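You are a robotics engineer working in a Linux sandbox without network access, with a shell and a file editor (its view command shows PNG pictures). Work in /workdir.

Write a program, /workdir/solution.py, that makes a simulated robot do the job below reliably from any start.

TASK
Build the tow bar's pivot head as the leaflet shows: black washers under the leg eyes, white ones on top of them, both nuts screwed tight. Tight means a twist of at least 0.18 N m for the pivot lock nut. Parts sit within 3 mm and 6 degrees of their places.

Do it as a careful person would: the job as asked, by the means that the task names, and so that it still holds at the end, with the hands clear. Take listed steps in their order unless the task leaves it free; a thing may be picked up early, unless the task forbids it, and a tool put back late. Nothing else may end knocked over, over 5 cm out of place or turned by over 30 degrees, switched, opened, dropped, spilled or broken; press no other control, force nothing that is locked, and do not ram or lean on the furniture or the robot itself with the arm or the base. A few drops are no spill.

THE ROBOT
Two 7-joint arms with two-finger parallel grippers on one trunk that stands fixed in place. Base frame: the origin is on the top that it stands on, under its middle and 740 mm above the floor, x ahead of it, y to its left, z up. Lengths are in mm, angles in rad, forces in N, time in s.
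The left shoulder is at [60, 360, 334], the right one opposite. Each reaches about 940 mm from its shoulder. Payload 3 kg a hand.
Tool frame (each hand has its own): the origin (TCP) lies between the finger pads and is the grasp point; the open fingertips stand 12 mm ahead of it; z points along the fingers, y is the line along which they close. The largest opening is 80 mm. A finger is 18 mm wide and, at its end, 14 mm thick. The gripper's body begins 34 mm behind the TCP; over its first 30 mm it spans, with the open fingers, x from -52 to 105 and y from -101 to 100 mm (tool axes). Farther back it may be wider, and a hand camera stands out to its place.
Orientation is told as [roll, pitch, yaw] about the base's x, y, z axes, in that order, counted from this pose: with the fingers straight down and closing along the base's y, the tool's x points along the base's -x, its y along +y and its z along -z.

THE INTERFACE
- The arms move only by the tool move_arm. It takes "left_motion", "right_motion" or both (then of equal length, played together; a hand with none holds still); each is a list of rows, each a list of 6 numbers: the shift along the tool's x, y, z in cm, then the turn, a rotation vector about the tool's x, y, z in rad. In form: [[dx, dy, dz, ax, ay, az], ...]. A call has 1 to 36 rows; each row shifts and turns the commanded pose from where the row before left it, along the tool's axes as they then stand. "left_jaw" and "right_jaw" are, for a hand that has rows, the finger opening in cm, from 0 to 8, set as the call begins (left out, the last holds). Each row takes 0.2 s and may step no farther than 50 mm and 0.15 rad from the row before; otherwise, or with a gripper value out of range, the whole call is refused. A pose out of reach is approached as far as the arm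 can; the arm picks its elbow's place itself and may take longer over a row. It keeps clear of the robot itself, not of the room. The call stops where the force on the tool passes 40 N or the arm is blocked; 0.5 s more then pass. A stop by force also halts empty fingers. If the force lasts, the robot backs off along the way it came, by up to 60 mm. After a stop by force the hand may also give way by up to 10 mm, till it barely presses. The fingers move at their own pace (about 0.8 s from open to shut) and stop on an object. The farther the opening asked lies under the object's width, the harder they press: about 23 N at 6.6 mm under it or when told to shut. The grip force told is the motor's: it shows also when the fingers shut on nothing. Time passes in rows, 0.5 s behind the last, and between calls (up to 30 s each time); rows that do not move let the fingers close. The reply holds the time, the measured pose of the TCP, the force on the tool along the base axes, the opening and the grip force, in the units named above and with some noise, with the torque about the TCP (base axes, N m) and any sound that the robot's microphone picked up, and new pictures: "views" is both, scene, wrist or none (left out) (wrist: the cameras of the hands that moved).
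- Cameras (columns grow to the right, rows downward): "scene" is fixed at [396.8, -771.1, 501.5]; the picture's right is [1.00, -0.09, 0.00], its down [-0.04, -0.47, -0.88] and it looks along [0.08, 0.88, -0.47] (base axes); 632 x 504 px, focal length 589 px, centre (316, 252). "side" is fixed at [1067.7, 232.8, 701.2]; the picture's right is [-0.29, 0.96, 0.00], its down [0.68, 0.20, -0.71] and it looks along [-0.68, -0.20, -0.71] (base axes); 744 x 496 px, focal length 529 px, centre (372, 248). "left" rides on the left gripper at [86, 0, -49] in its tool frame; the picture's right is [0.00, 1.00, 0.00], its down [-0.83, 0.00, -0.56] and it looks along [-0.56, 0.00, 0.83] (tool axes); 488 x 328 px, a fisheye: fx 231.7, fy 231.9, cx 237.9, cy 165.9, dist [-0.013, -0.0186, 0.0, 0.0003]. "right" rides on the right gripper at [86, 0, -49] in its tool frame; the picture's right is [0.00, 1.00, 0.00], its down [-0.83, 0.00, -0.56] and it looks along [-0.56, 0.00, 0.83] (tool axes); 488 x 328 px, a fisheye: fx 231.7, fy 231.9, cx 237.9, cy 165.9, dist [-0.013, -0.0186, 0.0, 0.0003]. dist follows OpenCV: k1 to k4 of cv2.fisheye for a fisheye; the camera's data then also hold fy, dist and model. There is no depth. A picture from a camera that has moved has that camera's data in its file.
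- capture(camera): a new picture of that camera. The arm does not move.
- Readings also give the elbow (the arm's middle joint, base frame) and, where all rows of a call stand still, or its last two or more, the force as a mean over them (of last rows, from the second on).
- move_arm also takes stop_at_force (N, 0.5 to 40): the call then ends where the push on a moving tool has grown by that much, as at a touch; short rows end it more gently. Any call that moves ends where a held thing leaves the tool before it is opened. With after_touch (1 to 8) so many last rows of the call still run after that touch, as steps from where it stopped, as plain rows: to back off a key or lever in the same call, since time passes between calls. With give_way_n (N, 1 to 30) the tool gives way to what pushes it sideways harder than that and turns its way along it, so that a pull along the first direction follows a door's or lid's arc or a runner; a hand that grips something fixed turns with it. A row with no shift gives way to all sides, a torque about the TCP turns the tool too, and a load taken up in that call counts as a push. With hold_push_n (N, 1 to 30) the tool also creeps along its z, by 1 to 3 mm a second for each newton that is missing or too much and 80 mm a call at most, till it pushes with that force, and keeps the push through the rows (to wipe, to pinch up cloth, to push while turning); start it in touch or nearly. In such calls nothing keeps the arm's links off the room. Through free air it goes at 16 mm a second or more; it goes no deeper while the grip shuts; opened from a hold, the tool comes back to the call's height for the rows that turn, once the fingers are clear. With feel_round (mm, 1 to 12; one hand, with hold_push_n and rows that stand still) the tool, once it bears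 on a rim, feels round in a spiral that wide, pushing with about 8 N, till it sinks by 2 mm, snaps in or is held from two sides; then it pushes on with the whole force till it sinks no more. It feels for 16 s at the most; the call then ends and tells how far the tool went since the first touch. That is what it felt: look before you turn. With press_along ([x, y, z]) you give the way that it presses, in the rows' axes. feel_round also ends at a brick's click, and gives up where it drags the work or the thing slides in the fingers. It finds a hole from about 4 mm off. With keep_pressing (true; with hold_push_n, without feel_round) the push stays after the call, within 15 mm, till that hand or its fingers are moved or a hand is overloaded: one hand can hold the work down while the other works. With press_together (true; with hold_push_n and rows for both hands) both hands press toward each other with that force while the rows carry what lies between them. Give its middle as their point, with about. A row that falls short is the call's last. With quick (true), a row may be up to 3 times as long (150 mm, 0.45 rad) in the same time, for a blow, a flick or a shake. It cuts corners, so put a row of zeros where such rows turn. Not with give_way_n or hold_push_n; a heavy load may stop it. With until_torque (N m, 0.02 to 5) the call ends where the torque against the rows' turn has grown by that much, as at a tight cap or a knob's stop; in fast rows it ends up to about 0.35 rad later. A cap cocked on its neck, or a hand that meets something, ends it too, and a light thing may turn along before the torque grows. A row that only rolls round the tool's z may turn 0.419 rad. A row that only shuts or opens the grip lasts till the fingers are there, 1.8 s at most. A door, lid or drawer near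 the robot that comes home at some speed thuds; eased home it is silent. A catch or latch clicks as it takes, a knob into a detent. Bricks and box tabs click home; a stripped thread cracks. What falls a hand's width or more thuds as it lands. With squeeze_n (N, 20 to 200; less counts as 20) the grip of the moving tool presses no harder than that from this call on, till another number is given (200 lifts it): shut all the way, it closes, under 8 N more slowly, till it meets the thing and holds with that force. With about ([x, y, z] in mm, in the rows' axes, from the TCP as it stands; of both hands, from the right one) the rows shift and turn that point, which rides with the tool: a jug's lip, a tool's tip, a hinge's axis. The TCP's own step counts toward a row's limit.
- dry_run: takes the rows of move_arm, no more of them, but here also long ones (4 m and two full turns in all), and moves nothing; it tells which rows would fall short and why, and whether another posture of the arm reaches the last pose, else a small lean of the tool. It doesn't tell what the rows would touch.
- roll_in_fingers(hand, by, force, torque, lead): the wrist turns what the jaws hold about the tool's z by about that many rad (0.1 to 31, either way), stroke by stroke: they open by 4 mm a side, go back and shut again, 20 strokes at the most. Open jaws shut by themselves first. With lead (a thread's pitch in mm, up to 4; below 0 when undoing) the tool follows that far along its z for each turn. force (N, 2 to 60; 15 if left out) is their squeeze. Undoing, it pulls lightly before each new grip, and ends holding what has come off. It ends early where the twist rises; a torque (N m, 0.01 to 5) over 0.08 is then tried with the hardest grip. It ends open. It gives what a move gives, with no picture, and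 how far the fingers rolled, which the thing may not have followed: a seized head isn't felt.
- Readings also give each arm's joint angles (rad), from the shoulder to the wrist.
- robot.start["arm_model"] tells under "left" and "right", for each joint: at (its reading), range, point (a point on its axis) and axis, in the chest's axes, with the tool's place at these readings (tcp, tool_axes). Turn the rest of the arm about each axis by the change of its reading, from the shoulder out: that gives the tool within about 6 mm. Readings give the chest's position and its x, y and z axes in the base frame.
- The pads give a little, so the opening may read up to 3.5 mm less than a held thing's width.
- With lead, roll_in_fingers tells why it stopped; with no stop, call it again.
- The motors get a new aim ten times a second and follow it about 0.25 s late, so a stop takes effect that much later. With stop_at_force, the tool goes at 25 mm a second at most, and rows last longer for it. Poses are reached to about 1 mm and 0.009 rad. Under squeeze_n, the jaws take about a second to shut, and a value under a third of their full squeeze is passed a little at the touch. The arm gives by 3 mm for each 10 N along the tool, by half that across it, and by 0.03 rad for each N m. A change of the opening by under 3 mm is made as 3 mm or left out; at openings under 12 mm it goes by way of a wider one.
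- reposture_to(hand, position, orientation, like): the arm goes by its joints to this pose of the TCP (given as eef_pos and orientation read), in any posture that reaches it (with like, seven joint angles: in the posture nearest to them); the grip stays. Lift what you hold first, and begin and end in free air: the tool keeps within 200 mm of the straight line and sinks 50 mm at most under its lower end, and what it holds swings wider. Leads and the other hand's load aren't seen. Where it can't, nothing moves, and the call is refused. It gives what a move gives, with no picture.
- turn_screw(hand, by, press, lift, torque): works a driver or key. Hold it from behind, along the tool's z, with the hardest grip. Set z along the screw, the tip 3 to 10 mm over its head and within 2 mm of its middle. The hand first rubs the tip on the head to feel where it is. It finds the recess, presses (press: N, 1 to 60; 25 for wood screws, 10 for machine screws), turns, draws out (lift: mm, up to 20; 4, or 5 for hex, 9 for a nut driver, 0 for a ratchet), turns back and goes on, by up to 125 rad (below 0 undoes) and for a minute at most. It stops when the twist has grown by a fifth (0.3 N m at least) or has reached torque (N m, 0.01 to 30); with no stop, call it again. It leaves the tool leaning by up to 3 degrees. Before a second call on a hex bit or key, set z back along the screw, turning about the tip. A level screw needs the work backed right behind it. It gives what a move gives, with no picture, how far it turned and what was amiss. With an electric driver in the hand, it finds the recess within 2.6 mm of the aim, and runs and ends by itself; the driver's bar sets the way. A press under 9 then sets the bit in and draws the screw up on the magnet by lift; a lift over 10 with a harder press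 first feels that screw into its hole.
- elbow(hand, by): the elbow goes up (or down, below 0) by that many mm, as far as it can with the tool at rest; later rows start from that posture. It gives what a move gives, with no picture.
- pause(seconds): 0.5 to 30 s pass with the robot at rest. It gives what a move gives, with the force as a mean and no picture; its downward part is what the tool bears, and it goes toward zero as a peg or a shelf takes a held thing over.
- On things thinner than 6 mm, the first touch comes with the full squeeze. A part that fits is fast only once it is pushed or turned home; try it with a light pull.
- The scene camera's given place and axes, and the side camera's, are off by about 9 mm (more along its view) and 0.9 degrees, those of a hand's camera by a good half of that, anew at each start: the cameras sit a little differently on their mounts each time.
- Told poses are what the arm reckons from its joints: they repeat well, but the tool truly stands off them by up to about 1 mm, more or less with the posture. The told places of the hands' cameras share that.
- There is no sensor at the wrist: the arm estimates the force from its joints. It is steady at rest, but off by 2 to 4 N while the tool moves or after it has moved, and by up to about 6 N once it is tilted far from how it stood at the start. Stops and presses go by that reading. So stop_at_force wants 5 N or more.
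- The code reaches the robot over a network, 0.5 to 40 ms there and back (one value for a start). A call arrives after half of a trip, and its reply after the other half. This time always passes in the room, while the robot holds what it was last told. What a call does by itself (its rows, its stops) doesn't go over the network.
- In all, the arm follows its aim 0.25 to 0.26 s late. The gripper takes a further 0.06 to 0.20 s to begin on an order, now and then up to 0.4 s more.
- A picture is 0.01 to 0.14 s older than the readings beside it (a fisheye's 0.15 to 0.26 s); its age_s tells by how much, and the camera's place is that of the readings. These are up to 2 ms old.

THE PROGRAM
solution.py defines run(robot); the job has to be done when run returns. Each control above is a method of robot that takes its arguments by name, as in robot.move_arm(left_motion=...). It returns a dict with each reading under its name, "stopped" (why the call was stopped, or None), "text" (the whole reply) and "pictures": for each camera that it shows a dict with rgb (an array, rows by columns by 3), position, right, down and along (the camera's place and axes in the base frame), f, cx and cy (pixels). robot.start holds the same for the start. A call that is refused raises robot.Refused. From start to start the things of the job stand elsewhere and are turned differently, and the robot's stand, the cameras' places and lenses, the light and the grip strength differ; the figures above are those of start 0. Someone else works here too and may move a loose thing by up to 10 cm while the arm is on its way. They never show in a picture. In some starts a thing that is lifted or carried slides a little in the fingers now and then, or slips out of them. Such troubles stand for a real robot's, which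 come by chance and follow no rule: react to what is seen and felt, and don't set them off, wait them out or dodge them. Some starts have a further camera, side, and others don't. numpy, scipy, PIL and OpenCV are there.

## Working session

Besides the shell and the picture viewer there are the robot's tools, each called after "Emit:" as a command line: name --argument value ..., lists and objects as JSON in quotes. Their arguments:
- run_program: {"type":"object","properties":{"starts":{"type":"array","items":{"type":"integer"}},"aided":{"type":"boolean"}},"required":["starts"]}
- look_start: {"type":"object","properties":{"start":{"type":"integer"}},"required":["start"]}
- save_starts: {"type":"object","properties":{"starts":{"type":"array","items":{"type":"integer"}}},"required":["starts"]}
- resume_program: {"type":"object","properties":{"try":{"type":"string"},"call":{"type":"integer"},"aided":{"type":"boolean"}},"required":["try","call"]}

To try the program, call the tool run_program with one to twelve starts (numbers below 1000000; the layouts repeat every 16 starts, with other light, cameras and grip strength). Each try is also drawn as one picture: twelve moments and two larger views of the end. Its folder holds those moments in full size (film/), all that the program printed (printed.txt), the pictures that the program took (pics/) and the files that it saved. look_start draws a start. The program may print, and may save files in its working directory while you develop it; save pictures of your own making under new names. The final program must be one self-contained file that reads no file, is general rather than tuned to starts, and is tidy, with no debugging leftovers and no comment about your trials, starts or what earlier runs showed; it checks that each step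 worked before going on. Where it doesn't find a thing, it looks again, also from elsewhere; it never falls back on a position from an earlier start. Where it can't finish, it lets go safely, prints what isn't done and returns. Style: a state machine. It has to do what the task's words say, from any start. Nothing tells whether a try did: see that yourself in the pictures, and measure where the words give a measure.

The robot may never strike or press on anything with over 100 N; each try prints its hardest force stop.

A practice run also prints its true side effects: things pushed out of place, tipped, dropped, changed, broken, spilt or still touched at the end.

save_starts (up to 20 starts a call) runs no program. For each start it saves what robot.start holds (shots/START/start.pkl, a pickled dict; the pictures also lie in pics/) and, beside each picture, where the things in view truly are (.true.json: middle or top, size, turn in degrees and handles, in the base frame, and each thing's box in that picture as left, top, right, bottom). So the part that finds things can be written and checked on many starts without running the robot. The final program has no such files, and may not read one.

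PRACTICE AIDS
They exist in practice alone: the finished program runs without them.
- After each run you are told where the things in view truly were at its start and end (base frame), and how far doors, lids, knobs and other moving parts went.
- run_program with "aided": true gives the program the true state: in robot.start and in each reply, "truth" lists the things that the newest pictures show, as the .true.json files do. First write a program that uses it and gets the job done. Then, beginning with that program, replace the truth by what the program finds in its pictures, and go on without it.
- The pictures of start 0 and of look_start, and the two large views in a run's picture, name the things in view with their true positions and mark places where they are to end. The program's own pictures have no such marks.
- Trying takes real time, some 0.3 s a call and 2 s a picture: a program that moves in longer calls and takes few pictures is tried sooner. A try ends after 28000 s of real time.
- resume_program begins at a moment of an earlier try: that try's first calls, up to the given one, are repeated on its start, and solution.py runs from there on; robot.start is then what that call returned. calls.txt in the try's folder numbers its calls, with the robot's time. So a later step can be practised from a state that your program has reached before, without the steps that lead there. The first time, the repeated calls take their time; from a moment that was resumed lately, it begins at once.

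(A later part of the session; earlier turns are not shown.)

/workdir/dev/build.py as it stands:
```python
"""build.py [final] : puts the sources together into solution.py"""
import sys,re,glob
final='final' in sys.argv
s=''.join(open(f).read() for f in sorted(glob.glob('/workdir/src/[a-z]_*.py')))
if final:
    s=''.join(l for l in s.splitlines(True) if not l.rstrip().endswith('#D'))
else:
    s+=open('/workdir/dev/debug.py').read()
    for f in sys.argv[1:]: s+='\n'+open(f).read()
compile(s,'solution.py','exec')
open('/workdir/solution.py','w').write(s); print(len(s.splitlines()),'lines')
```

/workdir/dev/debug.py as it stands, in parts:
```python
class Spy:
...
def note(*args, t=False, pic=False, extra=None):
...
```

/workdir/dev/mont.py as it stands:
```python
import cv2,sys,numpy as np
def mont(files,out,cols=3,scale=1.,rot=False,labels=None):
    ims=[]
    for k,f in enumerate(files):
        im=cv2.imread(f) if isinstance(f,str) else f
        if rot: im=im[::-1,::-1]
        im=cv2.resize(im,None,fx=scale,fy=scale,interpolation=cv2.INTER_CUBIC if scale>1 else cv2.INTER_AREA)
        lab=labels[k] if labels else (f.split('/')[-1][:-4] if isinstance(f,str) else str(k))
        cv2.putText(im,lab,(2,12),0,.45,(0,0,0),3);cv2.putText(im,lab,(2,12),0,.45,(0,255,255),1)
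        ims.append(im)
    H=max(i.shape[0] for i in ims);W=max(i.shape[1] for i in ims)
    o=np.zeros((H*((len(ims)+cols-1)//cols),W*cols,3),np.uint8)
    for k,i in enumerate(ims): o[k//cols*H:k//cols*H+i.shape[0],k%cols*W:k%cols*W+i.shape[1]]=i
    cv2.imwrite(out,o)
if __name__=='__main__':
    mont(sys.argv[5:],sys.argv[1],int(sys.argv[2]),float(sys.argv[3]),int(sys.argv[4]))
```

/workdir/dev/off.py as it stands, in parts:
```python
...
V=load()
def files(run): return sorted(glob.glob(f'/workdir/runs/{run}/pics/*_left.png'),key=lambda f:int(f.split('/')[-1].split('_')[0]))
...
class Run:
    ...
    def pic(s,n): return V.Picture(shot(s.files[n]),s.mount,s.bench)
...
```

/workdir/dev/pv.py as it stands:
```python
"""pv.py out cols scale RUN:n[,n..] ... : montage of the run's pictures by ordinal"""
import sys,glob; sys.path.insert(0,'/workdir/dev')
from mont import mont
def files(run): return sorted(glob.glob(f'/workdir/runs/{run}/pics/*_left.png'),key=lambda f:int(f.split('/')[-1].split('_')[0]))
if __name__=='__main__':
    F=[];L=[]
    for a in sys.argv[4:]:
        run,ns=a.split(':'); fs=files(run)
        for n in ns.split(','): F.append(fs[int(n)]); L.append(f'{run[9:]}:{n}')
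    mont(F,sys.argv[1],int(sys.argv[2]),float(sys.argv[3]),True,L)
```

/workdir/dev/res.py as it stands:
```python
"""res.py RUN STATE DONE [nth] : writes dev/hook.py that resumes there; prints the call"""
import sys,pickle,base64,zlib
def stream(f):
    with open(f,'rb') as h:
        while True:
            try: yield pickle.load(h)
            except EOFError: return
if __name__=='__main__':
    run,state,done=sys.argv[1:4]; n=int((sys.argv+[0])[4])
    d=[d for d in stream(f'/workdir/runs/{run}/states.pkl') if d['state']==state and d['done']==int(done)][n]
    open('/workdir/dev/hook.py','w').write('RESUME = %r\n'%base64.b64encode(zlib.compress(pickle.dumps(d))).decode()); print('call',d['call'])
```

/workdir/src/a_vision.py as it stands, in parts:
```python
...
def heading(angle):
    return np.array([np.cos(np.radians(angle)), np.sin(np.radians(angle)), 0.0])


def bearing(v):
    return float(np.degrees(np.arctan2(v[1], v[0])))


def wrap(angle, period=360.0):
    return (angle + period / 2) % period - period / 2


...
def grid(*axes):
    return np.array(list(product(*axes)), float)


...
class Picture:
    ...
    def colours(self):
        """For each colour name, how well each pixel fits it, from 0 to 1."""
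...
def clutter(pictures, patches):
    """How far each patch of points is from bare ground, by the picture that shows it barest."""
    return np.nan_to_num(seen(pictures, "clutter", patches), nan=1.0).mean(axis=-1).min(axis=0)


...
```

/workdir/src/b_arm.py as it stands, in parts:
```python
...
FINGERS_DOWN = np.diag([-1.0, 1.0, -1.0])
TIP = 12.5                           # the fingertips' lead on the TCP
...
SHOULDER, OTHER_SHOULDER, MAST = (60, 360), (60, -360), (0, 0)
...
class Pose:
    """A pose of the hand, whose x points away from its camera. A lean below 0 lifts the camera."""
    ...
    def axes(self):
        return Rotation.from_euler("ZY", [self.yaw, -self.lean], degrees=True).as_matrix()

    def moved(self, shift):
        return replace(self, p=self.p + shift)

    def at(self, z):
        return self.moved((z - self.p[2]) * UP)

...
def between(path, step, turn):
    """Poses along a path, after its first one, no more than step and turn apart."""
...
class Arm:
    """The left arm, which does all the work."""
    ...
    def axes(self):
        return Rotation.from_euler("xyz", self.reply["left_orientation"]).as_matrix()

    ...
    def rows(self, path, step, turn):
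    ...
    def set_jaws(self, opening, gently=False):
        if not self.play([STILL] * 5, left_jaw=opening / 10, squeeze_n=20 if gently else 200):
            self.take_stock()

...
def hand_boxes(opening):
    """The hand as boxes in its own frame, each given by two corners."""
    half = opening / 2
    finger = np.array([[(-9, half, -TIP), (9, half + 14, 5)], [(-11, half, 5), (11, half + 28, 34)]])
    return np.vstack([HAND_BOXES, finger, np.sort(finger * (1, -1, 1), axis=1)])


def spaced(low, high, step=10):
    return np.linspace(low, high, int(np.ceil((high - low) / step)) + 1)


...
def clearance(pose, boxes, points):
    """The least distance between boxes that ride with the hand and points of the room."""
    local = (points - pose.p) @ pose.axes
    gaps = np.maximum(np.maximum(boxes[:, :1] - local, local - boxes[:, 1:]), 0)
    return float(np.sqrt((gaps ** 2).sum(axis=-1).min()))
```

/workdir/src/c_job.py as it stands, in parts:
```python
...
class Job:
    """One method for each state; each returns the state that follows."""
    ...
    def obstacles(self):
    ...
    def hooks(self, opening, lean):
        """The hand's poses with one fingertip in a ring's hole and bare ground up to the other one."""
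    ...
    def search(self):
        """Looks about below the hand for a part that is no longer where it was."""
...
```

```bash
cd /workdir; for s in 33 34 36; do echo "== $s"; python3 dev/lg.py 032_start$s 0 2 | cut -c1-700 | head -24; done
```

```text
== 33

SUR0#2
CHO0#34|[(0.67,157,-84)]|[157 -84 5]1.42p18|[153 -85 9 108]0.84p18|ab [157 -84 36] 15 0  0.83 p19|dn -0.2F|gr 21.40 [0 -1 -31 -15]|DROP red bumper [234 -72 115] REC|[234 -72 115] 0 SEA| p21
CHO0#60|[(0.32,252,-58)]|[252 -55]0.81p23|[251 -57 4 132]1.46p23|ab [248 -61 24] -138.34 0  0.91 p24|dn 1.1F|gr 20.80 [-5 0 -20 -90] SET|set down [430 112] [438 112 20] 1.66 -50 True
CHO0#81|[(1.1,421,112)]|[416 112 -1]0.69~[424 115 9 0 6 -41]0.85p27|[416 113 0 92]1.33p27|ab [419 113 19] -178.25 14  0.81 p28|dn 0.5F|gr 20.80 [-2 0 -21 -90 0 14] SET|set down [430 112] [437 112 18] 1.75 -54 True
CHO0#102|[(1.1,418,111)]|[436 113]1.68p31|[438 112 -1 95]0.65~[423 106 15 92 -32 25]0.77p31|ab [436 113 32] -30 0  0.98 p32|dn 0.4F|gr 20.80 [0 0 -32 30]|DROP red bumper [436 84 115]|!! 119 heard: thud REC|[436 84 115] 0 SEA| p34
CHO0#128|[(0.34,314,110)]|[316 111 -4]0.76~[326 108 2 0 -8 -34]0.92p36|[314 109 0 101]1.53p36|ab [314 111 19] -79.36 7  0.64 p37|dn 0.6F|gr 23.80 [-1 0 -20 180 0 7] SET|set down [417 127] [417 128 20] -79.36 7.22 True
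CHO0#147|[(1.1,417,127)]|[416 131 5]0.53~[415 116 0 0 -29 8]0.95p40|[417 124 -1 100]1.65~[417 118 1 100 -30 -4]1.86p40|ab [416 125 20] -80 14  0.83 p41|dn 0.4F|gr 23.80 [2 0 -20 180 -2 -16] SET|set down [417 127] [415 124 19] -120 -16.02 True
CHO0#165|[(1.1,417,127)]|[419 133 4]0.59~[417 118 0 0 -37 5]0.96p44|[416 127 -2 59]1.65~[411 122 1 59 -26 20]1.85p44|ab [415 128 19] -121.20 14  0.67 p45|dn 0.1F|gr 23.80 [2 0 -19 -180 -4 -18] SET|set down [417 127] [413 124 18] -141.20 -18.52 True
CHO0#183|[(1.1,416,127)]|[422 132 5]0.65~[414 120 2 0 -33 20]0.92p48|[416 127 -2 38]1.69~[410 124 1 37 -15 26]1.88p48|ab [419 129 19] -142.11 14  0.49 p49|dn 0.5F|gr 23.80 [-3 0 -20 180 0 14] SET|set down [417 127] [418 128 20] -142.11 14.09 True
CHO0#201|[(1.1,417,127)]|[422 133 5]0.65~[410 127 1 0 -12 36]0.91p52|[417 128 -1 37]1.67~[412 125 1 37 -17 25]1.84p52|ab [420 131 19] -143.13 14  0.45 p53|dn -0.1F|gr 23.80 [-1 0 -19 180 0 14] SET|set down [417 127] [420 129 18] -143.13 14.09 True
CHO0#222|[(1.1,417,127)]|[421 131 5]0.63~[413 119 1 0 -27 11]0.97p56|[415 127 0 37]1.47~[412 126 1 36 -7 13]1.78p56|ab [416 128 20] -144.21 14  0.66 p57|dn -0.6F|gr 23.80 [1 -1 -19 -180 -2 -1] SET|set down [417 127] [418 128 20] -144.21 -0.55 True
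CHO0#243|[(1.1,417,127)]|[409 123 -4]0.46~[405 123 2 0 -6 28]0.93p60|[413 124 -1 35]1.63~[408 121 2 35 -18 25]1.84p60|ab [413 124 20] -144.81 14  0.83 p61|dn 0.4F|gr 23.80 [2 1 -20 -180 0 -16] SET|set down [417 127] [414 125 19] -144.81 -16.43 True
CHO0#264|[(1.1,417,127)]|[424 132 5]0.64~[409 127 0 0 -9 39]0.93p64|[418 128 -2 35]1.56~[410 124 3 35 -22 38]1.79p64|ab [417 128 20] -145.15 14  0.85 p65|dn 0.4F|gr 23.80 [3 -1 -19 180 -3 -30] SET|set down [417 127] [423 126 18] -5.15 -29.60 True
CHO0#285|[(1.1,416,127)]|[407 128 4]0.60~[420 131 -2 0 14 -25]0.89p68|[413 127 -1 175]1.43~[419 127 1 175 -2 -30]1.64p68|ab [419 127 19] -184.86 14  0.25 p69
CHO0#291|[(1.0,419,127)]|[408 128 1]0.62~[420 131 -2 0 12 -25]0.91p71|[413 127 -2 175]1.51~[419 127 1 175 -3 -30]1.69p71|ab [413 130 19] -94.67 14  0.87 p72|dn 0.1F|gr 20.80 [-1 0 -20 -90 0 14] SET
GIV0#302
== 34

SUR0#2
CHO0#34|[(0.34,193,-123)]|[192 -123 4]1.44p18|[194 -122 4 109]0.88p18|ab [192 -123 36] 15 0  0.96 p19|dn 0.3F|gr 21.80 [0 0 -32 -15]|DROP red bumper [230 -111 115] REC|[229 -112 115] 0 SEA| p21
CHO0#57|[(0.36,210,-98)]|[209 -101]0.65~[210 -94 2 0 17 -2]0.95p23|[211 -97 2 55]1.31p23|ab [209 -95 19] -34.83 14  0.51 p24|dn 26.1T
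CHO0#67|[(1.0,212,-96)]|[210 -95 4]0.79~[208 -97 3 0 -1 10]0.93p26|[210 -97 4 54]1.43p26|ab [204 -92 23] -36.68 14  0.93 p27|dn 21.3T
CHO0#79|[(1.0,210,-97)]|[212 -96 2]0.85~[208 -97 3 0 -2 10]0.98p29|[210 -97 3 54]1.46p29|ab [212 -94 23] -126.81 14  0.46 p30|dn 3.0T|gr 24.10 [-2 0 -23 180 0 14] SET|key left hand out of reach,approached as far as the arm can row 34 (row 34: the arm would meet the other arm; short by 11.0 mm and 0.0 rad)|!! 96 left hand out of reach,approached as far as the arm can: row 34 (row 34: the arm would meet the other arm; short by 11.0 mm and 0.0 rad) [201 -207 162] [8 160 587]|SHORT [2 0 61] 0 {}|set down [290 -14] [287 -12 23] -36.81 14.09 True
CHO0#106|[(1.1,290,-14)]|[286 -10 8]0.55~[297 -24 -1 0 -28 -12]0.91p35|[294 -16 -1 143]1.51~[298 -20 2 143 -18 -24]1.74p35|ab [296 -18 21] -36.81 0  0.96 p36|dn 0.1F|gr 24.10 [4 0 -19 180 -1 -30] SET|set down [290 -14] [289 -20 19] -96.81 -30.28 True
CHO0#125|[(1.1,290,-14)]|[292 -7 5]0.64~[286 -18 4 0 -36 17]1.04p39|[291 -14 -3 83]1.59~[289 -20 2 82 -30 8]1.78p39|[291 -11 -1]0.65~[299 -17 8 0 -24 -33]0.81p41|[291 -14 1 84]1.48p41|ab [288 -14 19] -6.05 14  0.98 p42|dn 0.3F|gr 21.10 [-2 0 -20 90 0 14] SET
GIV0#146
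== 36

SUR0#2
CHO0#34|[(0.58,179,-116)]|[178 -116 3]1.60p18|[180 -116 3 100]0.84~[168 -118 14 98 -3 23]0.96p18|ab [178 -116 36] 0 0  0.98 p19|dn 0.5F|gr 20.70 [0 0 -32]|DROP red bumper [263 -91 115] REC|[263 -91 116] 0 SEA| p21
CHO0#60|[(0.71,268,-90)]|[268 -90 4]1.58p23|[270 -89 4 111]0.84p23|ab [268 -90 36] 30 0  0.88 p24|dn 0.2F|gr 21.10 [0 0 -32 -30]|DROP red bumper [305 -79 116] REC|[305 -79 115] 0 SEA| p26
CHO0#86|[(0.66,334,-48)]|[334 -48]1.65p28|[335 -46 0 133]0.85p28|ab [334 -47 32] 30 0  0.96 p29|dn 0.4F|gr 21.10 [0 0 -32 -30]|ih [0] 0.38|ih [1 -2 0 0 -2] 0.47|ih [-1 -2 3 0 -2 -6] 0.33|y 0.82 p30|lo 12.16F|y 0.78 p32|seated [0] 1.47 True
CHO1#116|[(0.75,219,-73)]|[219 -73 5]1.43p34|[218 -74 10 98]0.87p34|ab [219 -73 38] 0 0  0.96 p35|dn 0.1F|gr 22.50 [0 0 -34]|DROP bushing [467 -7 116] REC|[467 -6 116] 0 SEA| p37
CHO1#142|[(0.63,136,-159)]|[136 -160 3]1.76p39|[135 -163 4 153]1.03p39|ab [136 -160 38] -105 0  0.86 p40|dn 0.9F|gr 23.10 [0 0 -34 105]|ih [0 1 0 0 0 1] 0.77|y 0.93 p41|lo 11.79T|y 0.92 p43|seated [0 0 0 0 0 1] 1 True
CHO2#164|[(0.55,436,-6)]|[437 -6 12]1.46p45|[431 -14 -6 104]0.61~[444 -10 28 109 -28 -53]0.81p45|ab [438 -6 46] -225 0  0.68 p46|dn 0.8F|gr 22.70 [0 0 -34 -135]|DROP bushing [422 -56 117]|!! 181 heard: thud REC|[423 -56 117] 0 SEA| p48
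CHO2#190|[(0.17,296,-47)]|[299 -56 -8]0.68~[302 -44 -5 0 28 -1]0.91p50|[300 -50 -1 46]1.60~[302 -49 0 45 6 -14]1.79p50|ab [298 -52 19] 45.96 7  0.68 p51|dn 0.5F|gr 30.70 [0 1 -20 0 0 7] SET|set down [297 -19] [296 -22 20] 45.96 6.93 True
CHO2#208|[(1.1,298,-20)]|[287 -29 18]0.59~[308 -21 -4 0 -8 -32]0.90p54|[300 -18 -2 45]1.38~[305 -13 -1 45 23 -23]1.68p54|ab [300 -18 17] 44.61 14  0.64 p55|dn 0.2F|gr 30.80 [2 0 -20 0 0 -19] SET|set down [297 -19] [301 -16 16] 44.61 -18.93 True
CHO2#229|[(1.1,298,-19)]|[294 -20 -1]0.53~[296 -7 -3 0 40 16]0.89p58|[300 -16 -2 44]1.38~[306 -12 1 44 25 -28]1.58p58|ab [300 -17 18] 43.94 14  0.73 p59|dn -0.1F|gr 30.70 [4 0 -19 0 -1 -24] SET|set down [297 -19] [297 -23 17] -96.06 -23.47 True
CHO2#250|[(1.1,297,-19)]|[301 -27 -2]0.57~[302 -42 -2 0 -32 -31]1.03p62|[296 -33 -1 84]1.64~[295 -41 2 84 -39 4]1.80p62|ab [293 -33 19] -5.77 14  1 p63|dn -0.2F|gr 22.50 [-1 0 -19 90 0 14] SET
GIV2#269
```

```bash
cd /workdir; python3 dev/lg.py 032_start38 10 11 | cut -c1-600 | head -30; cat dev/x3.py; ls runs/032_start38 | head -20
```

```text
CHO10#1110|[(0.88,232,67)]|[233 68]1.58p293|ab [232 68 10] -225 0  0.97 p294|dn 2.8T|gr 28.90 [0 0 -12 -135]|DROP bolt washer [372 22 95] REC|[371 23 95] 0 SEA| p296
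CHO10#1138|[(0.79,143,-276)]|[142 -276 -1]1.86p298 HOO
CHO10#1152|[(0.33,760,166)]|[745 173 3]0.70p300|[749 171 4]0.67~[750 177 14 0 7 -14]0.82p302|[745 176 6]0.69p304
CHO10#1164|[(0.27,758,191)]|[748 176 13]0.66p306|[754 166 -7]0.66p308
CHO10#1172|[(0.27,758,191)]|[763 188 12]0.38~[749 175 13 0 14 1]0.84p310|[750 177 16]0.72~[751 180 7 0 8 -6]0.94p312|[748 176 15]0.84p314
CHO10#1184|[(0.32,704,240)]|[699 229 11]0.74~[696 230 14 0 -13 2]0.88p316|[699 239 -9]0.74~[698 233 9 0 7 -5]0.87p318|[707 229 -9]0.71~[701 230 9 0 8 -5]0.83p320
CHO10#1196|[(0.24,392,-123)]|[384 -125 1]0.38p322
CHO10#1200|[(0.15,319,-112)]|[324 -120 9]0.59p324|[326 -117 14]0.72p326|[326 -117 13]0.67p328
CHO10#1212|[(0.06,554,11)]
SUR10#1212
CHO10#1232|[(0.84,143,-277)]|[142 -276 -1]1.83p340 HOO
CHO10#1245|[(0.36,756,175)]|[748 173 11]0.65~[750 175 12 0 12 16]0.83p342|[750 170 2]0.71p344|[744 174 2]0.63~[751 175 12 0 6 11]0.74p346
CHO10#1257|[(0.35,702,227)]|[693 227 7]0.67p348|[698 228 14]0.71p350|[692 230 3]0.78p352
CHO10#1269|[(0.19,323,-121)]|[326 -119 12]0.63p354|[326 -118 13]0.60p356|[326 -117 15]0.65p358
CHO10#1281|[(0.06,483,55)]|none 0.03 p359
CHO10#1283|[(0.06,392,-122)]|[384 -122 17]0.51p361
CHO10#1287|[(0.06,574,10)]|[560 6 20]0.43p363
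CHO10#1291|[(0.05,510,48)]
SUR10#1291
CHO10#1311|[(0.78,143,-276)]|[143 -276]1.85p375 HOO
CHO10#1325|[(0.31,760,165)]|[748 174 11]0.74p377|[753 171 4]0.74p379|[748 174 11]0.69~[750 176 12 0 -26 -14]0.80p381
CHO10#1337|[(0.26,710,242)]|[706 239 7]0.41~[699 228 15 0 12 -3]0.82p383|[697 229 17]0.69p385|[699 231 12]0.79p387
CHO10#1349|[(0.18,319,-127)]|[321 -119 4]0.46~[318 -122 5 0 -23 19]0.64p389|[319 -116 9]0.62p391|[332 -121 19]0.61~[355 -123 46 0 14 -8]0.77p393
CHO10#1361|[(0.17,392,-124)]|[392 -124 16]0.42p395
CHO10#1365|[(0.07,582,17)]|[567 0 1]0.34p397
CHO10#1369|[(0.06,504,54)]
SUR10#1369
GIV10#1369|SKIPPED not found
CHO11#1370|[(0.06,504,54)]
def run(robot):
    import re
    robot = Spy(robot); arm = Arm(robot); arm.park_other(); arm.set_jaws(80)
    for W,lanes in (((142,-276),(-40,-30,-20,-10,100,110,120,130)),((195,-379),(-60,-45,-30,30,45,60,75,90))):
        W=np.array([*W,0.0]); out=bearing(W[:2]-OTHER_SHOULDER)
        arm.move(arm.pose.at(250), Pose(np.array([300,-200,200.]), -90))
        note(W,lanes)
        for lean in (20,15,-35,-45,-50):
            row=[]
            for lane in lanes:
                yaw=min((lane+90,lane-90),key=lambda y:abs(wrap(y-out-180*(lean>0))))
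                pose=wound(Pose(W+47*heading(lane),yaw,lean)); pose=pose.moved(pose.axes@(9*np.sign(lean),0,TIP))
                way=heading(yaw)*-np.sign(lean)
                far=pose.moved(30*way)
                n0=len(arm.rows([far.at(150),far],250,45))
                path=[far.at(150),far]+[far.moved(-k*2*way) for k in range(1,21)]
                t=robot.dry_run(left_motion=arm.rows(path,250,45))["text"]
                m=re.search(r'\(row (\d+): ([^;]*)',t) if "fall short" in t else None
                row.append(f"{30-2*(int(m[1])-n0-1):4d}{m[2][-2:]}" if m else "    ok")
            note(f"{lean:4d}",*row)
calls.txt
film
film.png
fits.pkl
log.txt
pics
printed.txt
solution.py
states.pkl
```

```bash
cd /workdir; python3 dev/pv.py tmp/m.png 2 1.5 032_start38:297,298,339,340; sed -n '/^HOOK 10/,+3p' runs/032_start38/log.txt | head -8; sed -n 1140,1156p runs/032_start38/calls.txt | cut -c1-200; ls shots/6 shots/6/pics shots/12/pics
```

```text
HOOK 10 t=1578 #1142
CHOOSE 10 t=1578 #1152
bolt washer [(0.33, 760, 166), (0.27, 758, 191), (0.24, 392, -123)]
INSPECT 10 t=1578 #1152
HOOK 10 t=1700 #1236
CHOOSE 10 t=1700 #1245
bolt washer [(0.36, 756, 175), (0.35, 702, 227), (0.33, 707, 232)]
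INSPECT 10 t=1700 #1245
1140 1576.1 s move_arm
1141 1576.2 s dry_run
1142 1578.4 s move_arm
1143 1579.1 s dry_run
1144 1579.1 s dry_run
1145 1579.1 s dry_run
1146 1579.2 s dry_run
1147 1579.2 s dry_run
1148 1579.2 s dry_run
1149 1579.2 s dry_run
1150 1579.2 s dry_run
1151 1579.5 s dry_run
1152 1579.5 s dry_run
1153 1579.7 s dry_run
1154 1584.6 s move_arm
1155 1584.7 s dry_run
1156 1586.8 s move_arm
shots/12/pics:
000_left.json
000_left.png
000_left.true.json
000_right.json
000_right.png
000_right.true.json
000_scene.json
000_scene.png
000_scene.true.json
000_side.json
000_side.png
000_side.true.json

shots/6:
pics
start.pkl

shots/6/pics:
000_left.json
000_left.png
000_left.true.json
000_right.json
000_right.png
000_right.true.json
000_scene.json
000_scene.png
000_scene.true.json
000_side.json
000_side.png
000_side.true.json
```

View /workdir/tmp/m.png

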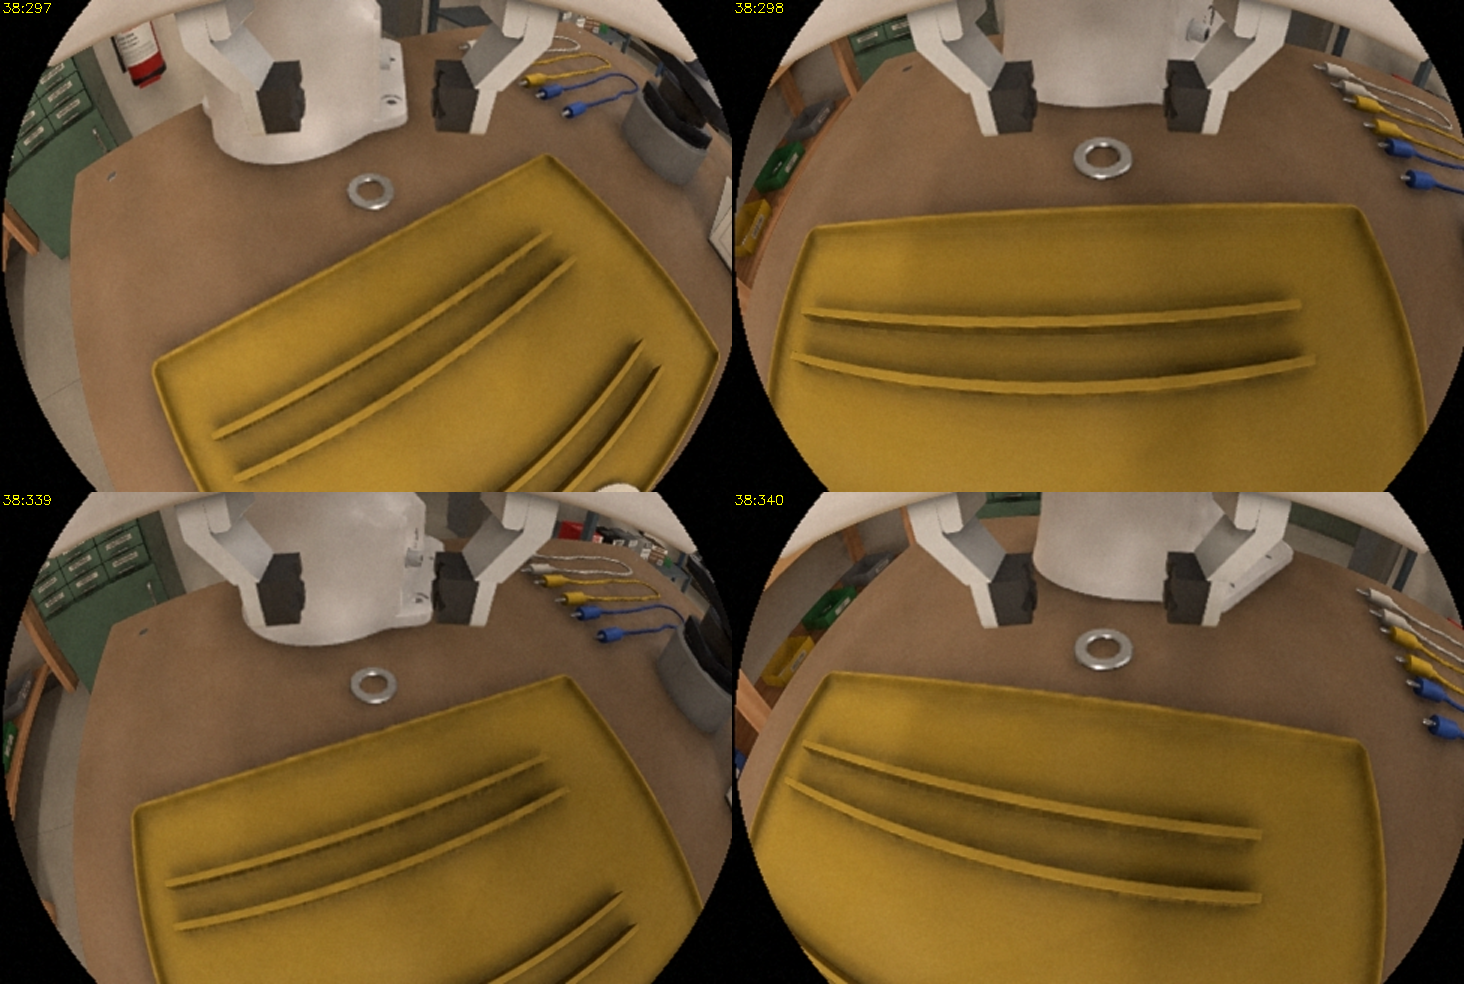

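```bash
cd /workdir; cat > dev/e13.py <<'E'
from off import *
r=Run('032_start38'); d=[d for d in r.states if d['state']=='HOOK'][0]
J=V.Job.__new__(V.Job); J.__dict__.update(d); J.kind=V.WASHER; J.close_ups=[r.pic(297),r.pic(298)]; J.leg=None
room=J.obstacles()
for lean in (-35,17,-45,-48):
    for op in (30,80):
        P=J.hooks(op,lean)
        print(lean,op,[(round(p.yaw),round(V.bearing(p.p-J.part[:3])),round(V.clearance(p,V.hand_boxes(op),room))) for p in P])
E
cd dev; python3 e13.py
cat > x4.py <<'E'
def run(robot):
    import re
    robot = Spy(robot); arm = Arm(robot); arm.set_jaws(40)
    rep = robot.start
    def rrows(path):
        p=np.array(rep["right_eef_pos"],float); A=Rotation.from_euler("xyz", rep["right_orientation"]).as_matrix()
        here=Pose(p,bearing(A[:,1])-90); rows=[]; tool=A@FINGERS_DOWN
        for pose in between([here,*path],250,45):
            then=pose.axes@FINGERS_DOWN
            rows.append(np.append((pose.p-p)@tool/10,Rotation.from_matrix(tool.T@then).as_rotvec()).tolist()); p,tool=pose.p,then
        return rows
    for W in ((142,-276),(195,-379)):
        W=np.array([*W,0.0]); out=bearing(W[:2]-OTHER_SHOULDER)
        note(W,out)
        for flip in (0,180):
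          for lean in ((0,-15,-25,-35,-45,-50) if not flip else (0,10,17)):
            row=[]
            for dy in (-40,-20,0,20,40):
                yaw=wrap(out+dy+flip-0.1)
                pose=Pose(W,yaw,lean); pose=pose.moved(pose.axes@(9*np.sign(lean),0,TIP))
                way=heading(out); far=pose.moved(150*way)
                n0=len(rrows([far.at(150),far]))
                path=[far.at(150),far]+[far.moved(-k*7.5*way) for k in range(1,21)]
                t=robot.dry_run(right_motion=rrows(path))["text"]
                m=re.search(r'\(row (\d+): ([^;]*)',t) if "fall short" in t else None
                row.append(f"{150-7.5*(int(m[1])-n0-1):4.0f} {m[2][-14:]:14s}" if m else "    ok")
            note(f"{flip:3d} {lean:4d}",*row)
    note(t)
E
cd ..; python3 dev/build.py dev/x4.py
```

```text
-35 30 []
-35 80 []
17 30 []
17 80 []
-45 30 []
-45 80 []
-48 30 []
-48 80 []
1675 lines
```

Emit:
run_program --starts '[38]'

```text
start 38: the program ran to its end; ended at 3 s after 91 calls; force stops 0; side effects: none; picture: runs/033_start38/film.png
truly, at the start (base frame, mm): tow bar yoke middle [374.0, 8.0, 37.0], turned 48.0 degrees; pivot bushing middle [134.0, -148.0, 20.0], turned 45.0 degrees; black thrust washer middle [290.0, -283.0, 15.0], turned 45.0 degrees; leg eye middle [614.0, 110.0, 16.0], turned 45.0 degrees; white thrust washer middle [237.0, -230.0, 15.0], turned 45.0 degrees; pivot bolt washer middle [142.0, -276.0, 2.0], turned 73.0 degrees; pivot bushing middle [219.0, -64.0, 20.0], turned 45.0 degrees; black thrust washer middle [354.0, -219.0, 15.0], turned 45.0 degrees; leg eye middle [668.0, 164.0, 16.0], turned 45.0 degrees; white thrust washer middle [301.0, -166.0, 15.0], turned 45.0 degrees; pivot bolt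 washer middle [231.0, 68.0, 2.0], turned -83.0 degrees; leg bumper middle [177.0, -106.0, 18.0], turned 45.0 degrees; yoke top plate middle [569.0, 251.0, 17.0], turned 45.0 degrees; pivot lock nut middle [749.0, 176.0, 12.0], turned 45.0 degrees; pivot lock nut middle [696.0, 229.0, 12.0], turned 45.0 degrees; pivot leg tray middle [629.0, 191.0, 7.0], turned 45.0 degrees
truly, at the end (base frame, mm): tow bar yoke middle [374.0, 8.0, 37.0], turned 48.0 degrees; pivot bushing middle [134.0, -148.0, 20.0], turned 45.0 degrees; black thrust washer middle [290.0, -283.0, 15.0], turned 45.0 degrees; leg eye middle [614.0, 110.0, 16.0], turned 45.0 degrees; white thrust washer middle [237.0, -230.0, 15.0], turned 45.0 degrees; pivot bolt washer middle [142.0, -276.0, 2.0], turned 73.0 degrees; pivot bushing middle [219.0, -64.0, 20.0], turned 45.0 degrees; black thrust washer middle [354.0, -219.0, 15.0], turned 45.0 degrees; leg eye middle [668.0, 164.0, 16.0], turned 45.0 degrees; white thrust washer middle [301.0, -166.0, 15.0], turned 45.0 degrees; pivot bolt washer middle [231.0, 68.0, 2.0], turned -83.0 degrees; leg bumper middle [177.0, -106.0, 18.0], turned 45.0 degrees; yoke top plate middle [569.0, 251.0, 17.0], turned 45.0 degrees; pivot lock nut middle [749.0, 176.0, 12.0], turned 45.0 degrees; pivot lock nut middle [696.0, 229.0, 12.0], turned 45.0 degrees; pivot leg tray middle [629.0, 191.0, 7.0], turned 45.0 degrees
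```

```bash
cd /workdir; cat runs/033_start38/log.txt | cut -c1-400 | head -40
```

```text
[142.0 -276.0 0.0] 45.69
  0    0   60 e robot's body   90 e robot's body   98 e robot's body   90 e robot's body   60 e robot's body
  0  -15   60  the shoulder)   75 e robot's body   90 e robot's body   75 e robot's body   68 e robot's body
  0  -25   45 e robot's body   60 e robot's body   60 e robot's body   60 e robot's body   45 e robot's body
  0  -35   30 e robot's body   38 e robot's body   38 e robot's body   38 e robot's body   30 e robot's body
  0  -45   22 e robot's body   22 e robot's body   22 e robot's body   22 e robot's body   22 e robot's body
  0  -50   15 e robot's body   15 e robot's body    8 e robot's body   15 e robot's body   15 e robot's body
180    0  165 e robot's body  165  the shoulder)  165  the shoulder)   45 e robot's body   52 e robot's body
180   10  165 e robot's body  165 e robot's body  165  the shoulder)   38 e robot's body   45 e robot's body
180   17  165 e robot's body  165 e robot's body  165 e robot's body   52  the shoulder)   52  the shoulder)
[195.0 -379.0 0.0] -8.01
  0    0   45 e robot's body   68 e robot's body   75 e robot's body   68 e robot's body   30 e robot's body
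  0  -15   45  the shoulder)   52 e robot's body   60 e robot's body   60 e robot's body   45  the shoulder)
  0  -25   22 e robot's body   38 e robot's body   38 e robot's body   38 e robot's body   15  the shoulder)
  0  -35    8 e robot's body   15 e robot's body   15 e robot's body   15 e robot's body    8 e robot's body
  0  -45     ok     ok     ok     ok     ok
  0  -50     ok     ok     ok     ok     ok
180    0  158 e robot's body  158 e robot's body  158 e robot's body   22 e robot's body   38 e robot's body
180   10   45  the shoulder)   60 e robot's body   52 e robot's body   15  the shoulder)   22 e robot's body
180   17   38  the shoulder)   52  the shoulder)   68  the shoulder)   30  the shoulder)   38  the shoulder)
right hand would fall short: row 21, 22, 23, 24, 25 (row 21: joint 4 at its end (1 is at the shoulder); short by 5.0 mm and 0.0 rad; no clear posture reaches the last pose from here; it does with the tool turned by [0.052, 0.244, -0.052] rad about the base axes)
```

```bash
cd /workdir/dev; cat > e13.py <<'E'
from off import *
r=Run('032_start38'); d=[d for d in r.states if d['state']=='HOOK'][0]
print(d['part'], len(r.files), r.files[298])
pics=[r.pic(297),r.pic(298)]; W=d['part'][:3]
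for b in range(-90,180,10):
    print(b,[round(float(V.clutter(pics,(W+y*V.heading(b)+V.grid(V.spaced(-10,10,2.5),V.spaced(0,8,2),[0])@V.Pose(W,b-90).axes.T)[None])[0]),2) for y in np.arange(22,94,7)])
cv2.imwrite('../tmp/m.png',np.hstack([cv2.resize((p.colours['clutter']*255).astype(np.uint8)[::-1,::-1],None,fx=1.5,fy=1.5) for p in pics]))
E
python3 e13.py
```

```text
[ 364.94566365 -112.96418989    7.61591363    0.            5.84813321
   -6.97567788] 541 /workdir/runs/032_start38/pics/1208_left.png
-90 [1.0, 1.0, 1.0, 1.0, 1.0, 1.0, 1.0, 1.0, 1.0, 1.0, 1.0]
-80 [1.0, 1.0, 1.0, 1.0, 1.0, 1.0, 1.0, 1.0, 1.0, 1.0, 1.0]
-70 [1.0, 1.0, 1.0, 1.0, 1.0, 1.0, 1.0, 1.0, 1.0, 1.0, 1.0]
-60 [1.0, 1.0, 1.0, 1.0, 1.0, 1.0, 1.0, 1.0, 1.0, 1.0, 1.0]
-50 [1.0, 1.0, 1.0, 1.0, 1.0, 1.0, 1.0, 1.0, 1.0, 1.0, 1.0]
-40 [1.0, 1.0, 1.0, 1.0, 1.0, 1.0, 1.0, 1.0, 1.0, 1.0, 1.0]
-30 [1.0, 1.0, 1.0, 1.0, 1.0, 1.0, 1.0, 1.0, 1.0, 1.0, 1.0]
-20 [1.0, 1.0, 1.0, 1.0, 1.0, 1.0, 1.0, 1.0, 1.0, 1.0, 1.0]
-10 [1.0, 1.0, 1.0, 1.0, 1.0, 1.0, 1.0, 1.0, 1.0, 1.0, 1.0]
0 [1.0, 1.0, 1.0, 1.0, 1.0, 1.0, 1.0, 1.0, 1.0, 1.0, 1.0]
10 [1.0, 1.0, 1.0, 1.0, 1.0, 1.0, 1.0, 1.0, 1.0, 1.0, 1.0]
20 [1.0, 1.0, 1.0, 1.0, 1.0, 1.0, 1.0, 1.0, 1.0, 1.0, 1.0]
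30 [1.0, 1.0, 1.0, 1.0, 1.0, 1.0, 1.0, 1.0, 1.0, 1.0, 1.0]
40 [1.0, 1.0, 1.0, 1.0, 1.0, 1.0, 1.0, 1.0, 1.0, 1.0, 1.0]
50 [1.0, 1.0, 1.0, 1.0, 1.0, 1.0, 1.0, 1.0, 1.0, 1.0, 1.0]
60 [1.0, 1.0, 1.0, 1.0, 1.0, 1.0, 1.0, 1.0, 1.0, 1.0, 1.0]
70 [1.0, 1.0, 1.0, 1.0, 1.0, 1.0, 1.0, 1.0, 1.0, 1.0, 1.0]
80 [1.0, 1.0, 1.0, 1.0, 1.0, 1.0, 1.0, 1.0, 1.0, 1.0, 1.0]
90 [1.0, 1.0, 1.0, 1.0, 1.0, 1.0, 1.0, 1.0, 1.0, 1.0, 1.0]
100 [1.0, 1.0, 1.0, 1.0, 1.0, 1.0, 1.0, 1.0, 1.0, 1.0, 1.0]
110 [1.0, 1.0, 1.0, 1.0, 1.0, 1.0, 1.0, 1.0, 1.0, 1.0, 1.0]
120 [1.0, 1.0, 1.0, 1.0, 1.0, 1.0, 1.0, 1.0, 1.0, 1.0, 1.0]
130 [1.0, 1.0, 1.0, 1.0, 1.0, 1.0, 1.0, 1.0, 1.0, 1.0, 1.0]
140 [1.0, 1.0, 1.0, 1.0, 1.0, 1.0, 1.0, 1.0, 1.0, 1.0, 1.0]
150 [1.0, 1.0, 1.0, 1.0, 1.0, 1.0, 1.0, 1.0, 1.0, 1.0, 1.0]
160 [1.0, 1.0, 1.0, 1.0, 1.0, 1.0, 1.0, 1.0, 0.89, 0.78, 0.6]
170 [1.0, 1.0, 1.0, 1.0, 1.0, 1.0, 0.83, 0.58, 0.29, 0.09, 0.0]
```

View /workdir/tmp/m.png

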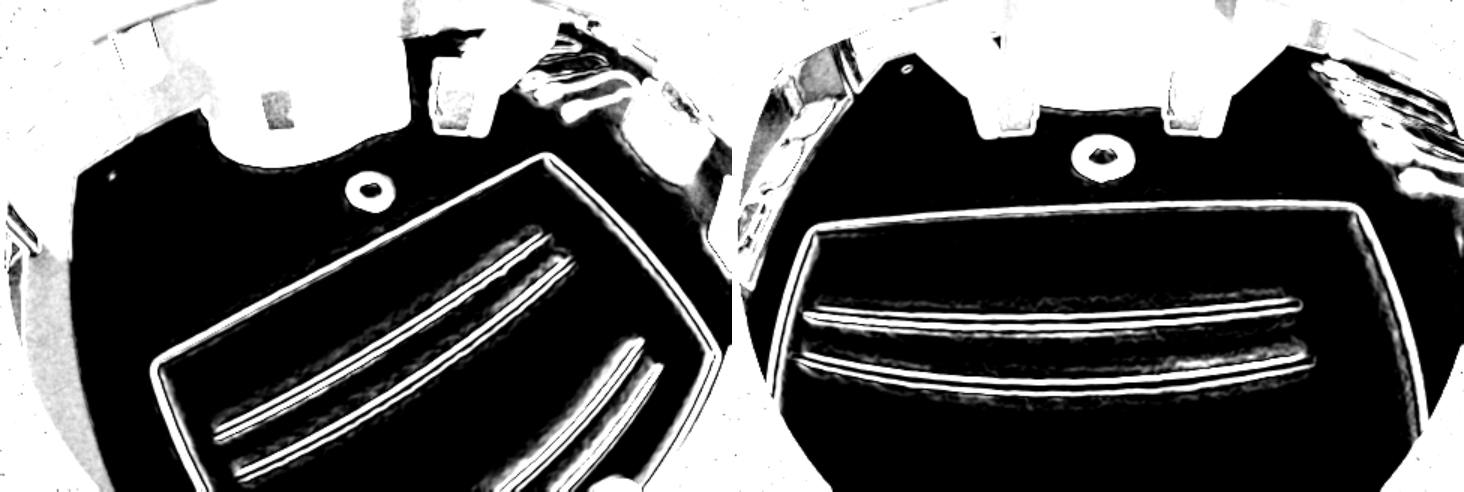

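```bash
cd /workdir/dev; cat > e13.py <<'E'
from off import *
r=Run('032_start38'); d=[d for d in r.states if d['state']=='HOOK' and d['done']==10][0]
pics=[r.pic(297),r.pic(298)]; W=d['part'][:3]
for b in [*range(-70,0,10),*range(100,170,10)]:
    print(b,[round(float(V.clutter(pics,(W+y*V.heading(b)+V.grid(V.spaced(-10,10,2.5),V.spaced(0,8,2),[0])@V.Pose(W,b-90).axes.T)[None])[0]),2) for y in np.arange(22,94,7)])
J=V.Job.__new__(V.Job); J.__dict__.update(d); J.kind=V.WASHER; J.close_ups=pics; J.leg=None
room=J.obstacles()
for lean in (-35,17,-45,-48):
    for op in (30,80):
        P=J.hooks(op,lean)
        print(lean,op,[(round(p.yaw),round(V.bearing(p.p-J.part[:3])),round(V.clearance(p,V.hand_boxes(op),room))) for p in P])
E
python3 e13.py; grep -l . ../runs/0{29,30,31}*/log.txt | head -20; cat ../runs/030_start*/log.txt 2>/dev/null | head -20
```

```text
-70 [0.0, 0.0, 0.0, 0.0, 0.0, 0.0, 0.0, 0.0, 0.0, 0.0, 0.0]
-60 [0.0, 0.0, 0.0, 0.0, 0.0, 0.0, 0.0, 0.0, 0.0, 0.0, 0.0]
-50 [0.0, 0.0, 0.0, 0.0, 0.0, 0.0, 0.0, 0.0, 0.0, 0.0, 0.0]
-40 [0.0, 0.0, 0.0, 0.0, 0.0, 0.0, 0.0, 0.0, 0.0, 0.0, 0.0]
-30 [0.0, 0.0, 0.0, 0.0, 0.0, 0.0, 0.0, 0.0, 0.04, 0.11, 0.18]
-20 [0.0, 0.0, 0.0, 0.01, 0.07, 0.19, 0.22, 0.22, 0.22, 0.22, 0.15]
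-10 [0.0, 0.0, 0.05, 0.2, 0.25, 0.26, 0.19, 0.03, 0.0, 0.0, 0.0]
100 [0.0, 0.0, 0.07, 0.2, 0.23, 0.24, 0.15, 0.02, 0.0, 0.0, 0.0]
110 [0.0, 0.0, 0.0, 0.0, 0.07, 0.2, 0.21, 0.22, 0.25, 0.25, 0.14]
120 [0.0, 0.0, 0.0, 0.0, 0.0, 0.0, 0.0, 0.0, 0.04, 0.12, 0.21]
130 [0.0, 0.0, 0.0, 0.0, 0.0, 0.0, 0.0, 0.0, 0.0, 0.0, 0.0]
140 [0.0, 0.0, 0.0, 0.0, 0.0, 0.0, 0.0, 0.0, 0.0, 0.0, 0.0]
150 [0.0, 0.0, 0.0, 0.0, 0.0, 0.02, 0.24, 0.53, 0.67, 0.71, 0.78]
160 [0.0, 0.0, 0.0, 0.0, 0.02, 0.33, 0.78, 1.0, 1.0, 1.0, 1.0]
-35 30 [(0, -91, 0), (5, -86, 0), (10, -81, 0), (15, 106, 0), (15, -76, 0), (20, 111, 0), (20, -71, 0), (-280, 171, 0)]
-35 80 [(5, -85, 0), (10, -80, 0), (15, -75, 0), (20, -70, 0), (25, -65, 0), (-175, -85, 0), (-170, -80, 0), (-165, -75, 0)]
17 30 [(-160, 123, 2), (-110, -33, 0), (-120, -43, 0), (-125, -48, 0), (0, -77, 0), (5, -72, 0), (10, -67, 0), (15, 92, 0)]
17 80 [(-145, 131, 6), (-125, -41, 6), (-130, -46, 4), (-140, 136, 4), (-135, -51, 2), (-135, 141, 2), (-130, 146, 0), (5, -79, 0)]
-45 30 [(15, 99, 4), (20, 104, 4), (0, -84, 0), (5, -79, 0), (10, -74, 0), (15, -69, 0), (20, -64, 0), (25, -59, 0)]
-45 80 [(5, -82, 0), (10, -77, 0), (15, -72, 0), (20, -67, 0), (25, -62, 0), (-175, -88, 0), (-170, -83, 0), (-165, -78, 0)]
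-48 30 [(15, 97, 7), (20, 102, 7), (0, -82, 0), (5, -77, 0), (10, -72, 0), (15, -67, 0), (20, -62, 0), (25, -57, 0)]
-48 80 [(5, -81, 0), (10, -76, 0), (15, -71, 0), (20, -66, 0), (25, -61, 0), (-175, -89, 0), (-170, -84, 0), (-165, -79, 0)]
../runs/029_start44/log.txt
../runs/030_start44/log.txt
../runs/031_start33/log.txt
../runs/031_start34/log.txt
../runs/031_start36/log.txt
../runs/031_start38/log.txt
../runs/031_start40/log.txt
../runs/031_start44/log.txt
[142.0 -276.0 0.0] (-40, -30, -20, -10, 100, 110, 120, 130)
  20   16dy    8dy    4dy   10dy   12dy    4dy    6dy   14dy
  15   22dy   12dy    8dy   16dy   16dy    8dy   12dy   20dy
 -35   26dy   16dy    2dy   -4dy   -6dy    0dy   16dy   24dy
 -45    6dy   -4dy     ok     ok     ok     ok   -4dy    4dy
 -50   -4dy     ok     ok     ok     ok     ok     ok   -6dy
[195.0 -379.0 0.0] (-60, -45, -30, 30, 45, 60, 75, 90)
  20   -6dy    6dy   22dy   34ed   34ed     ok   -8dy    4dy
  15   -2rm   10dy   26dy   34ed   -8dy     ok   -2dy    8dy
 -35     ok     ok    6dy   34ed   34ed   34ed    2dy   14dy
 -45     ok     ok   32r)   34ed   34ed   34ed   34ed   -6dy
 -50     ok     ok   32r)   34ed   34ed   34ed   34ed     ok
```

```bash
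cd /workdir; for a in "38 0 0" "44 0 2" "40 2 2"; do set -- $a; echo "== $1"; python3 dev/lg.py 032_start$1 $2 $3 | cut -c1-420 | grep -v '^$' | head -22; done
```

```text
== 38
SUR0#2
CHO0#34|[(0.42,178,-107)]|[177 -107 5]1.30p18|[174 -108 8 102]0.80~[167 -107 14 101 2 21]0.91p18|ab [178 -106 36] 15 0  0.77 p19|dn 0.7F|gr 22.20 [1 0 -32 -15]|DROP red bumper [414 -40 115] REC|[415 -40 116] 0 SEA| p21
CHO0#57|[(0.43,388,-34)]|[392 -33 5]0.79~[385 -32 11 0 8 12]1.10p23|[387 -34 12 112]1.46p23
CHO0#61|red bumper []
SUR0#61
CHO0#81|[(0.42,387,-34)]|[385 -36 5]0.74p35|[387 -33 10 112]1.47~[385 -28 14 113 27 12]1.59p35
CHO0#85|red bumper []
SUR0#85
GIV0#85|SKIPPED not found
== 44
SUR0#2
CHO0#34|[(0.58,177,-106)]|[177 -106 4]1.61p18|[176 -107 14 133]0.58~[178 -104 4 131 10]0.73p18|ab [177 -106 36] -0 0  0.96 p19|dn 0.6F|gr 22.20 [0 0 -32]|DROP red bumper [398 -49 115] REC|[397 -48 116] 0 SEA| p21
CHO0#59|[(0.31,428,-37)]|[429 -39 8]0.78~[422 -35 12 0 12 15]0.90p23|[426 -38 12 108]1.48p23
CHO0#63|red bumper []
SUR0#63
CHO0#83|[(0.44,426,-38)]|[426 -40 8]0.71~[427 -31 12 0 26 -3]0.88p35|[426 -37 11 108]1.45~[425 -31 13 108 26 9]1.60p35
CHO0#87|[(0.05,442,-3)]|none 0 p36
CHO0#89|red bumper []
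SUR0#89
GIV0#89|SKIPPED not found
CHO1#90|[(0.74,219,-64)]|[220 -64 5]1.36p38|[216 -63 5 60]0.95p38|ab [220 -64 38] -210 0  0.71 p39|dn -0.2F|gr 22.80 [0 0 -33 -150]|DROP bushing [240 -59 117] REC|[239 -59 116] 0 SEA| p41
CHO1#116|[(0.74,134,-150)]|[135 -150 5]1.44p43|[136 -150 6 30]0.93~[135 -149 -5 30 -32 -18]1.06p43|ab [135 -149 38] -225 0  0.72 p44|dn 0.5F|gr 23.40 [0 0 -34 -135]|ih [1] 0.84|y 0.87 p45|lo 11.39T|y 0.91 p47|seated [0] 0.98 True
CHO2#141|[(0.58,246,-61)]|[246 -61 4]1.68p49|[245 -65 5 159]1.03p49|ab [246 -61 38] -120 0  0.95 p50|dn 0.4F|gr 23.10 [0 0 -34 120]|DROP bushing [388 -72 117] REC|[388 -72 118] 0 SEA| p52
CHO2#164|[(0.12,268,-137)]|[270 -144 1]0.34~[270 -132 3 0 32 -25]0.49p54|[270 -139 -3 45]1.09p54
CHO2#168|[(0.15,236,-105)]|[235 -108 -10]0.42p56|[241 -109 -3 45]1.08p56
CHO2#172|[(0.29,200,-65)]|[195 -68]0.59~[204 -54 -3 0 43 -11]1.03p58|[199 -66 7 2]1.34~[202 -66 6 2 0 -14]1.62p58|ab [198 -66 24] 1.92 14  0.72 p59|dn 1.5F|gr 30.90 [-1 1 -22 1] SET|set down [381 121] [382 122 24] 1.92 0.20 True
CHO2#190|[(1.1,381,122)]|[382 118 -5]0.65~[395 130 -3 0 31 -30]1.08p62|[388 121 -2]1.41~[390 121 0 0 -1 -15]1.71p62|ab [388 124 19] -90.06 14  0.81 p63|dn -0.4F|gr 22.80 [-2 2 -19 89 15 13] SET|set down [381 121] [386 123 24] 29.94 -54 True
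CHO2#211|[(1.1,372,115)]|[393 128]1.40p66|[397 129 -1 102]0.99p66|ab [393 128 34] -135 0  0.95 p67|dn -0.7F|gr 23.10 [0 0 -33 135]|DROP bushing [418 2 117] REC|[417 2 116] 0 SEA| p69
CHO2#237|[(0.17,389,11)]|[406 2 2]0.46~[397 1 45 0 -32 -31]0.76p71|[408 6 5 155]0.67p71|[402 19 7]0.74~[403 16 43 0 8 -33]0.87p73|[404 21 2 159]0.63~[394 24 47 160 28 2]0.79p73|[394 0 12]0.49~[384 13 59 0 -18 18]0.76p75|[398 -14 2 66]0.58~[392 22 66 69 22 -16]0.89p75
CHO2#249|[(0.12,327,-196)]|[334 -200 -22]0.42~[339 -206 -21 0 -12 -10]0.55p77|[328 -194 -8 45]0.65p77
CHO2#253|[(0.06,636,189)]
SUR2#253
== 40
CHO2#191|[(0.08,421,-19)]
SUR2#191
CHO2#211|[(0.16,273,-133)]|none 0 p61
CHO2#213|[(0.14,325,-185)]|none 0.01 p62
CHO2#215|[(0.11,238,-98)]|none 0 p63
CHO2#217|[(0.09,636,192)]|none 0 p64
CHO2#219|[(0.06,592,148)]|none 0 p65
CHO2#221|[(0.05,266,-243)]|none 0.01 p66
CHO2#223|[(0.04,598,349)]|[618 352 9]0.30p68|[605 352 -4 135]0.60p68
CHO2#227|[(0.04,227,-25)]|none 0.04 p69
CHO2#229|[(0.04,341,-161)]|none 0.03 p70
CHO2#231|[(0.04,260,-108)]|none 0.01 p71
CHO2#233|[(0.03,194,-175)]
SUR2#233
CHO2#253|[(0.09,417,-5)]|[428 -8 12]1.26p83|[424 -2 -2 31]0.68p83
CHO2#257|[(0.06,599,152)]|none 0 p84
CHO2#259|[(0.06,645,197)]|none 0 p85
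CHO2#261|[(0.06,278,-129)]|none 0.01 p86
CHO2#263|[(0.06,311,-174)]|none 0 p87
CHO2#265|[(0.05,231,-24)]|[233 -28 2]0.25p89|[225 -24 -4 135]0.53p89
CHO2#269|[(0.05,250,-102)]|none 0.01 p90
CHO2#271|[(0.05,333,-178)]|none 0.02 p91
```

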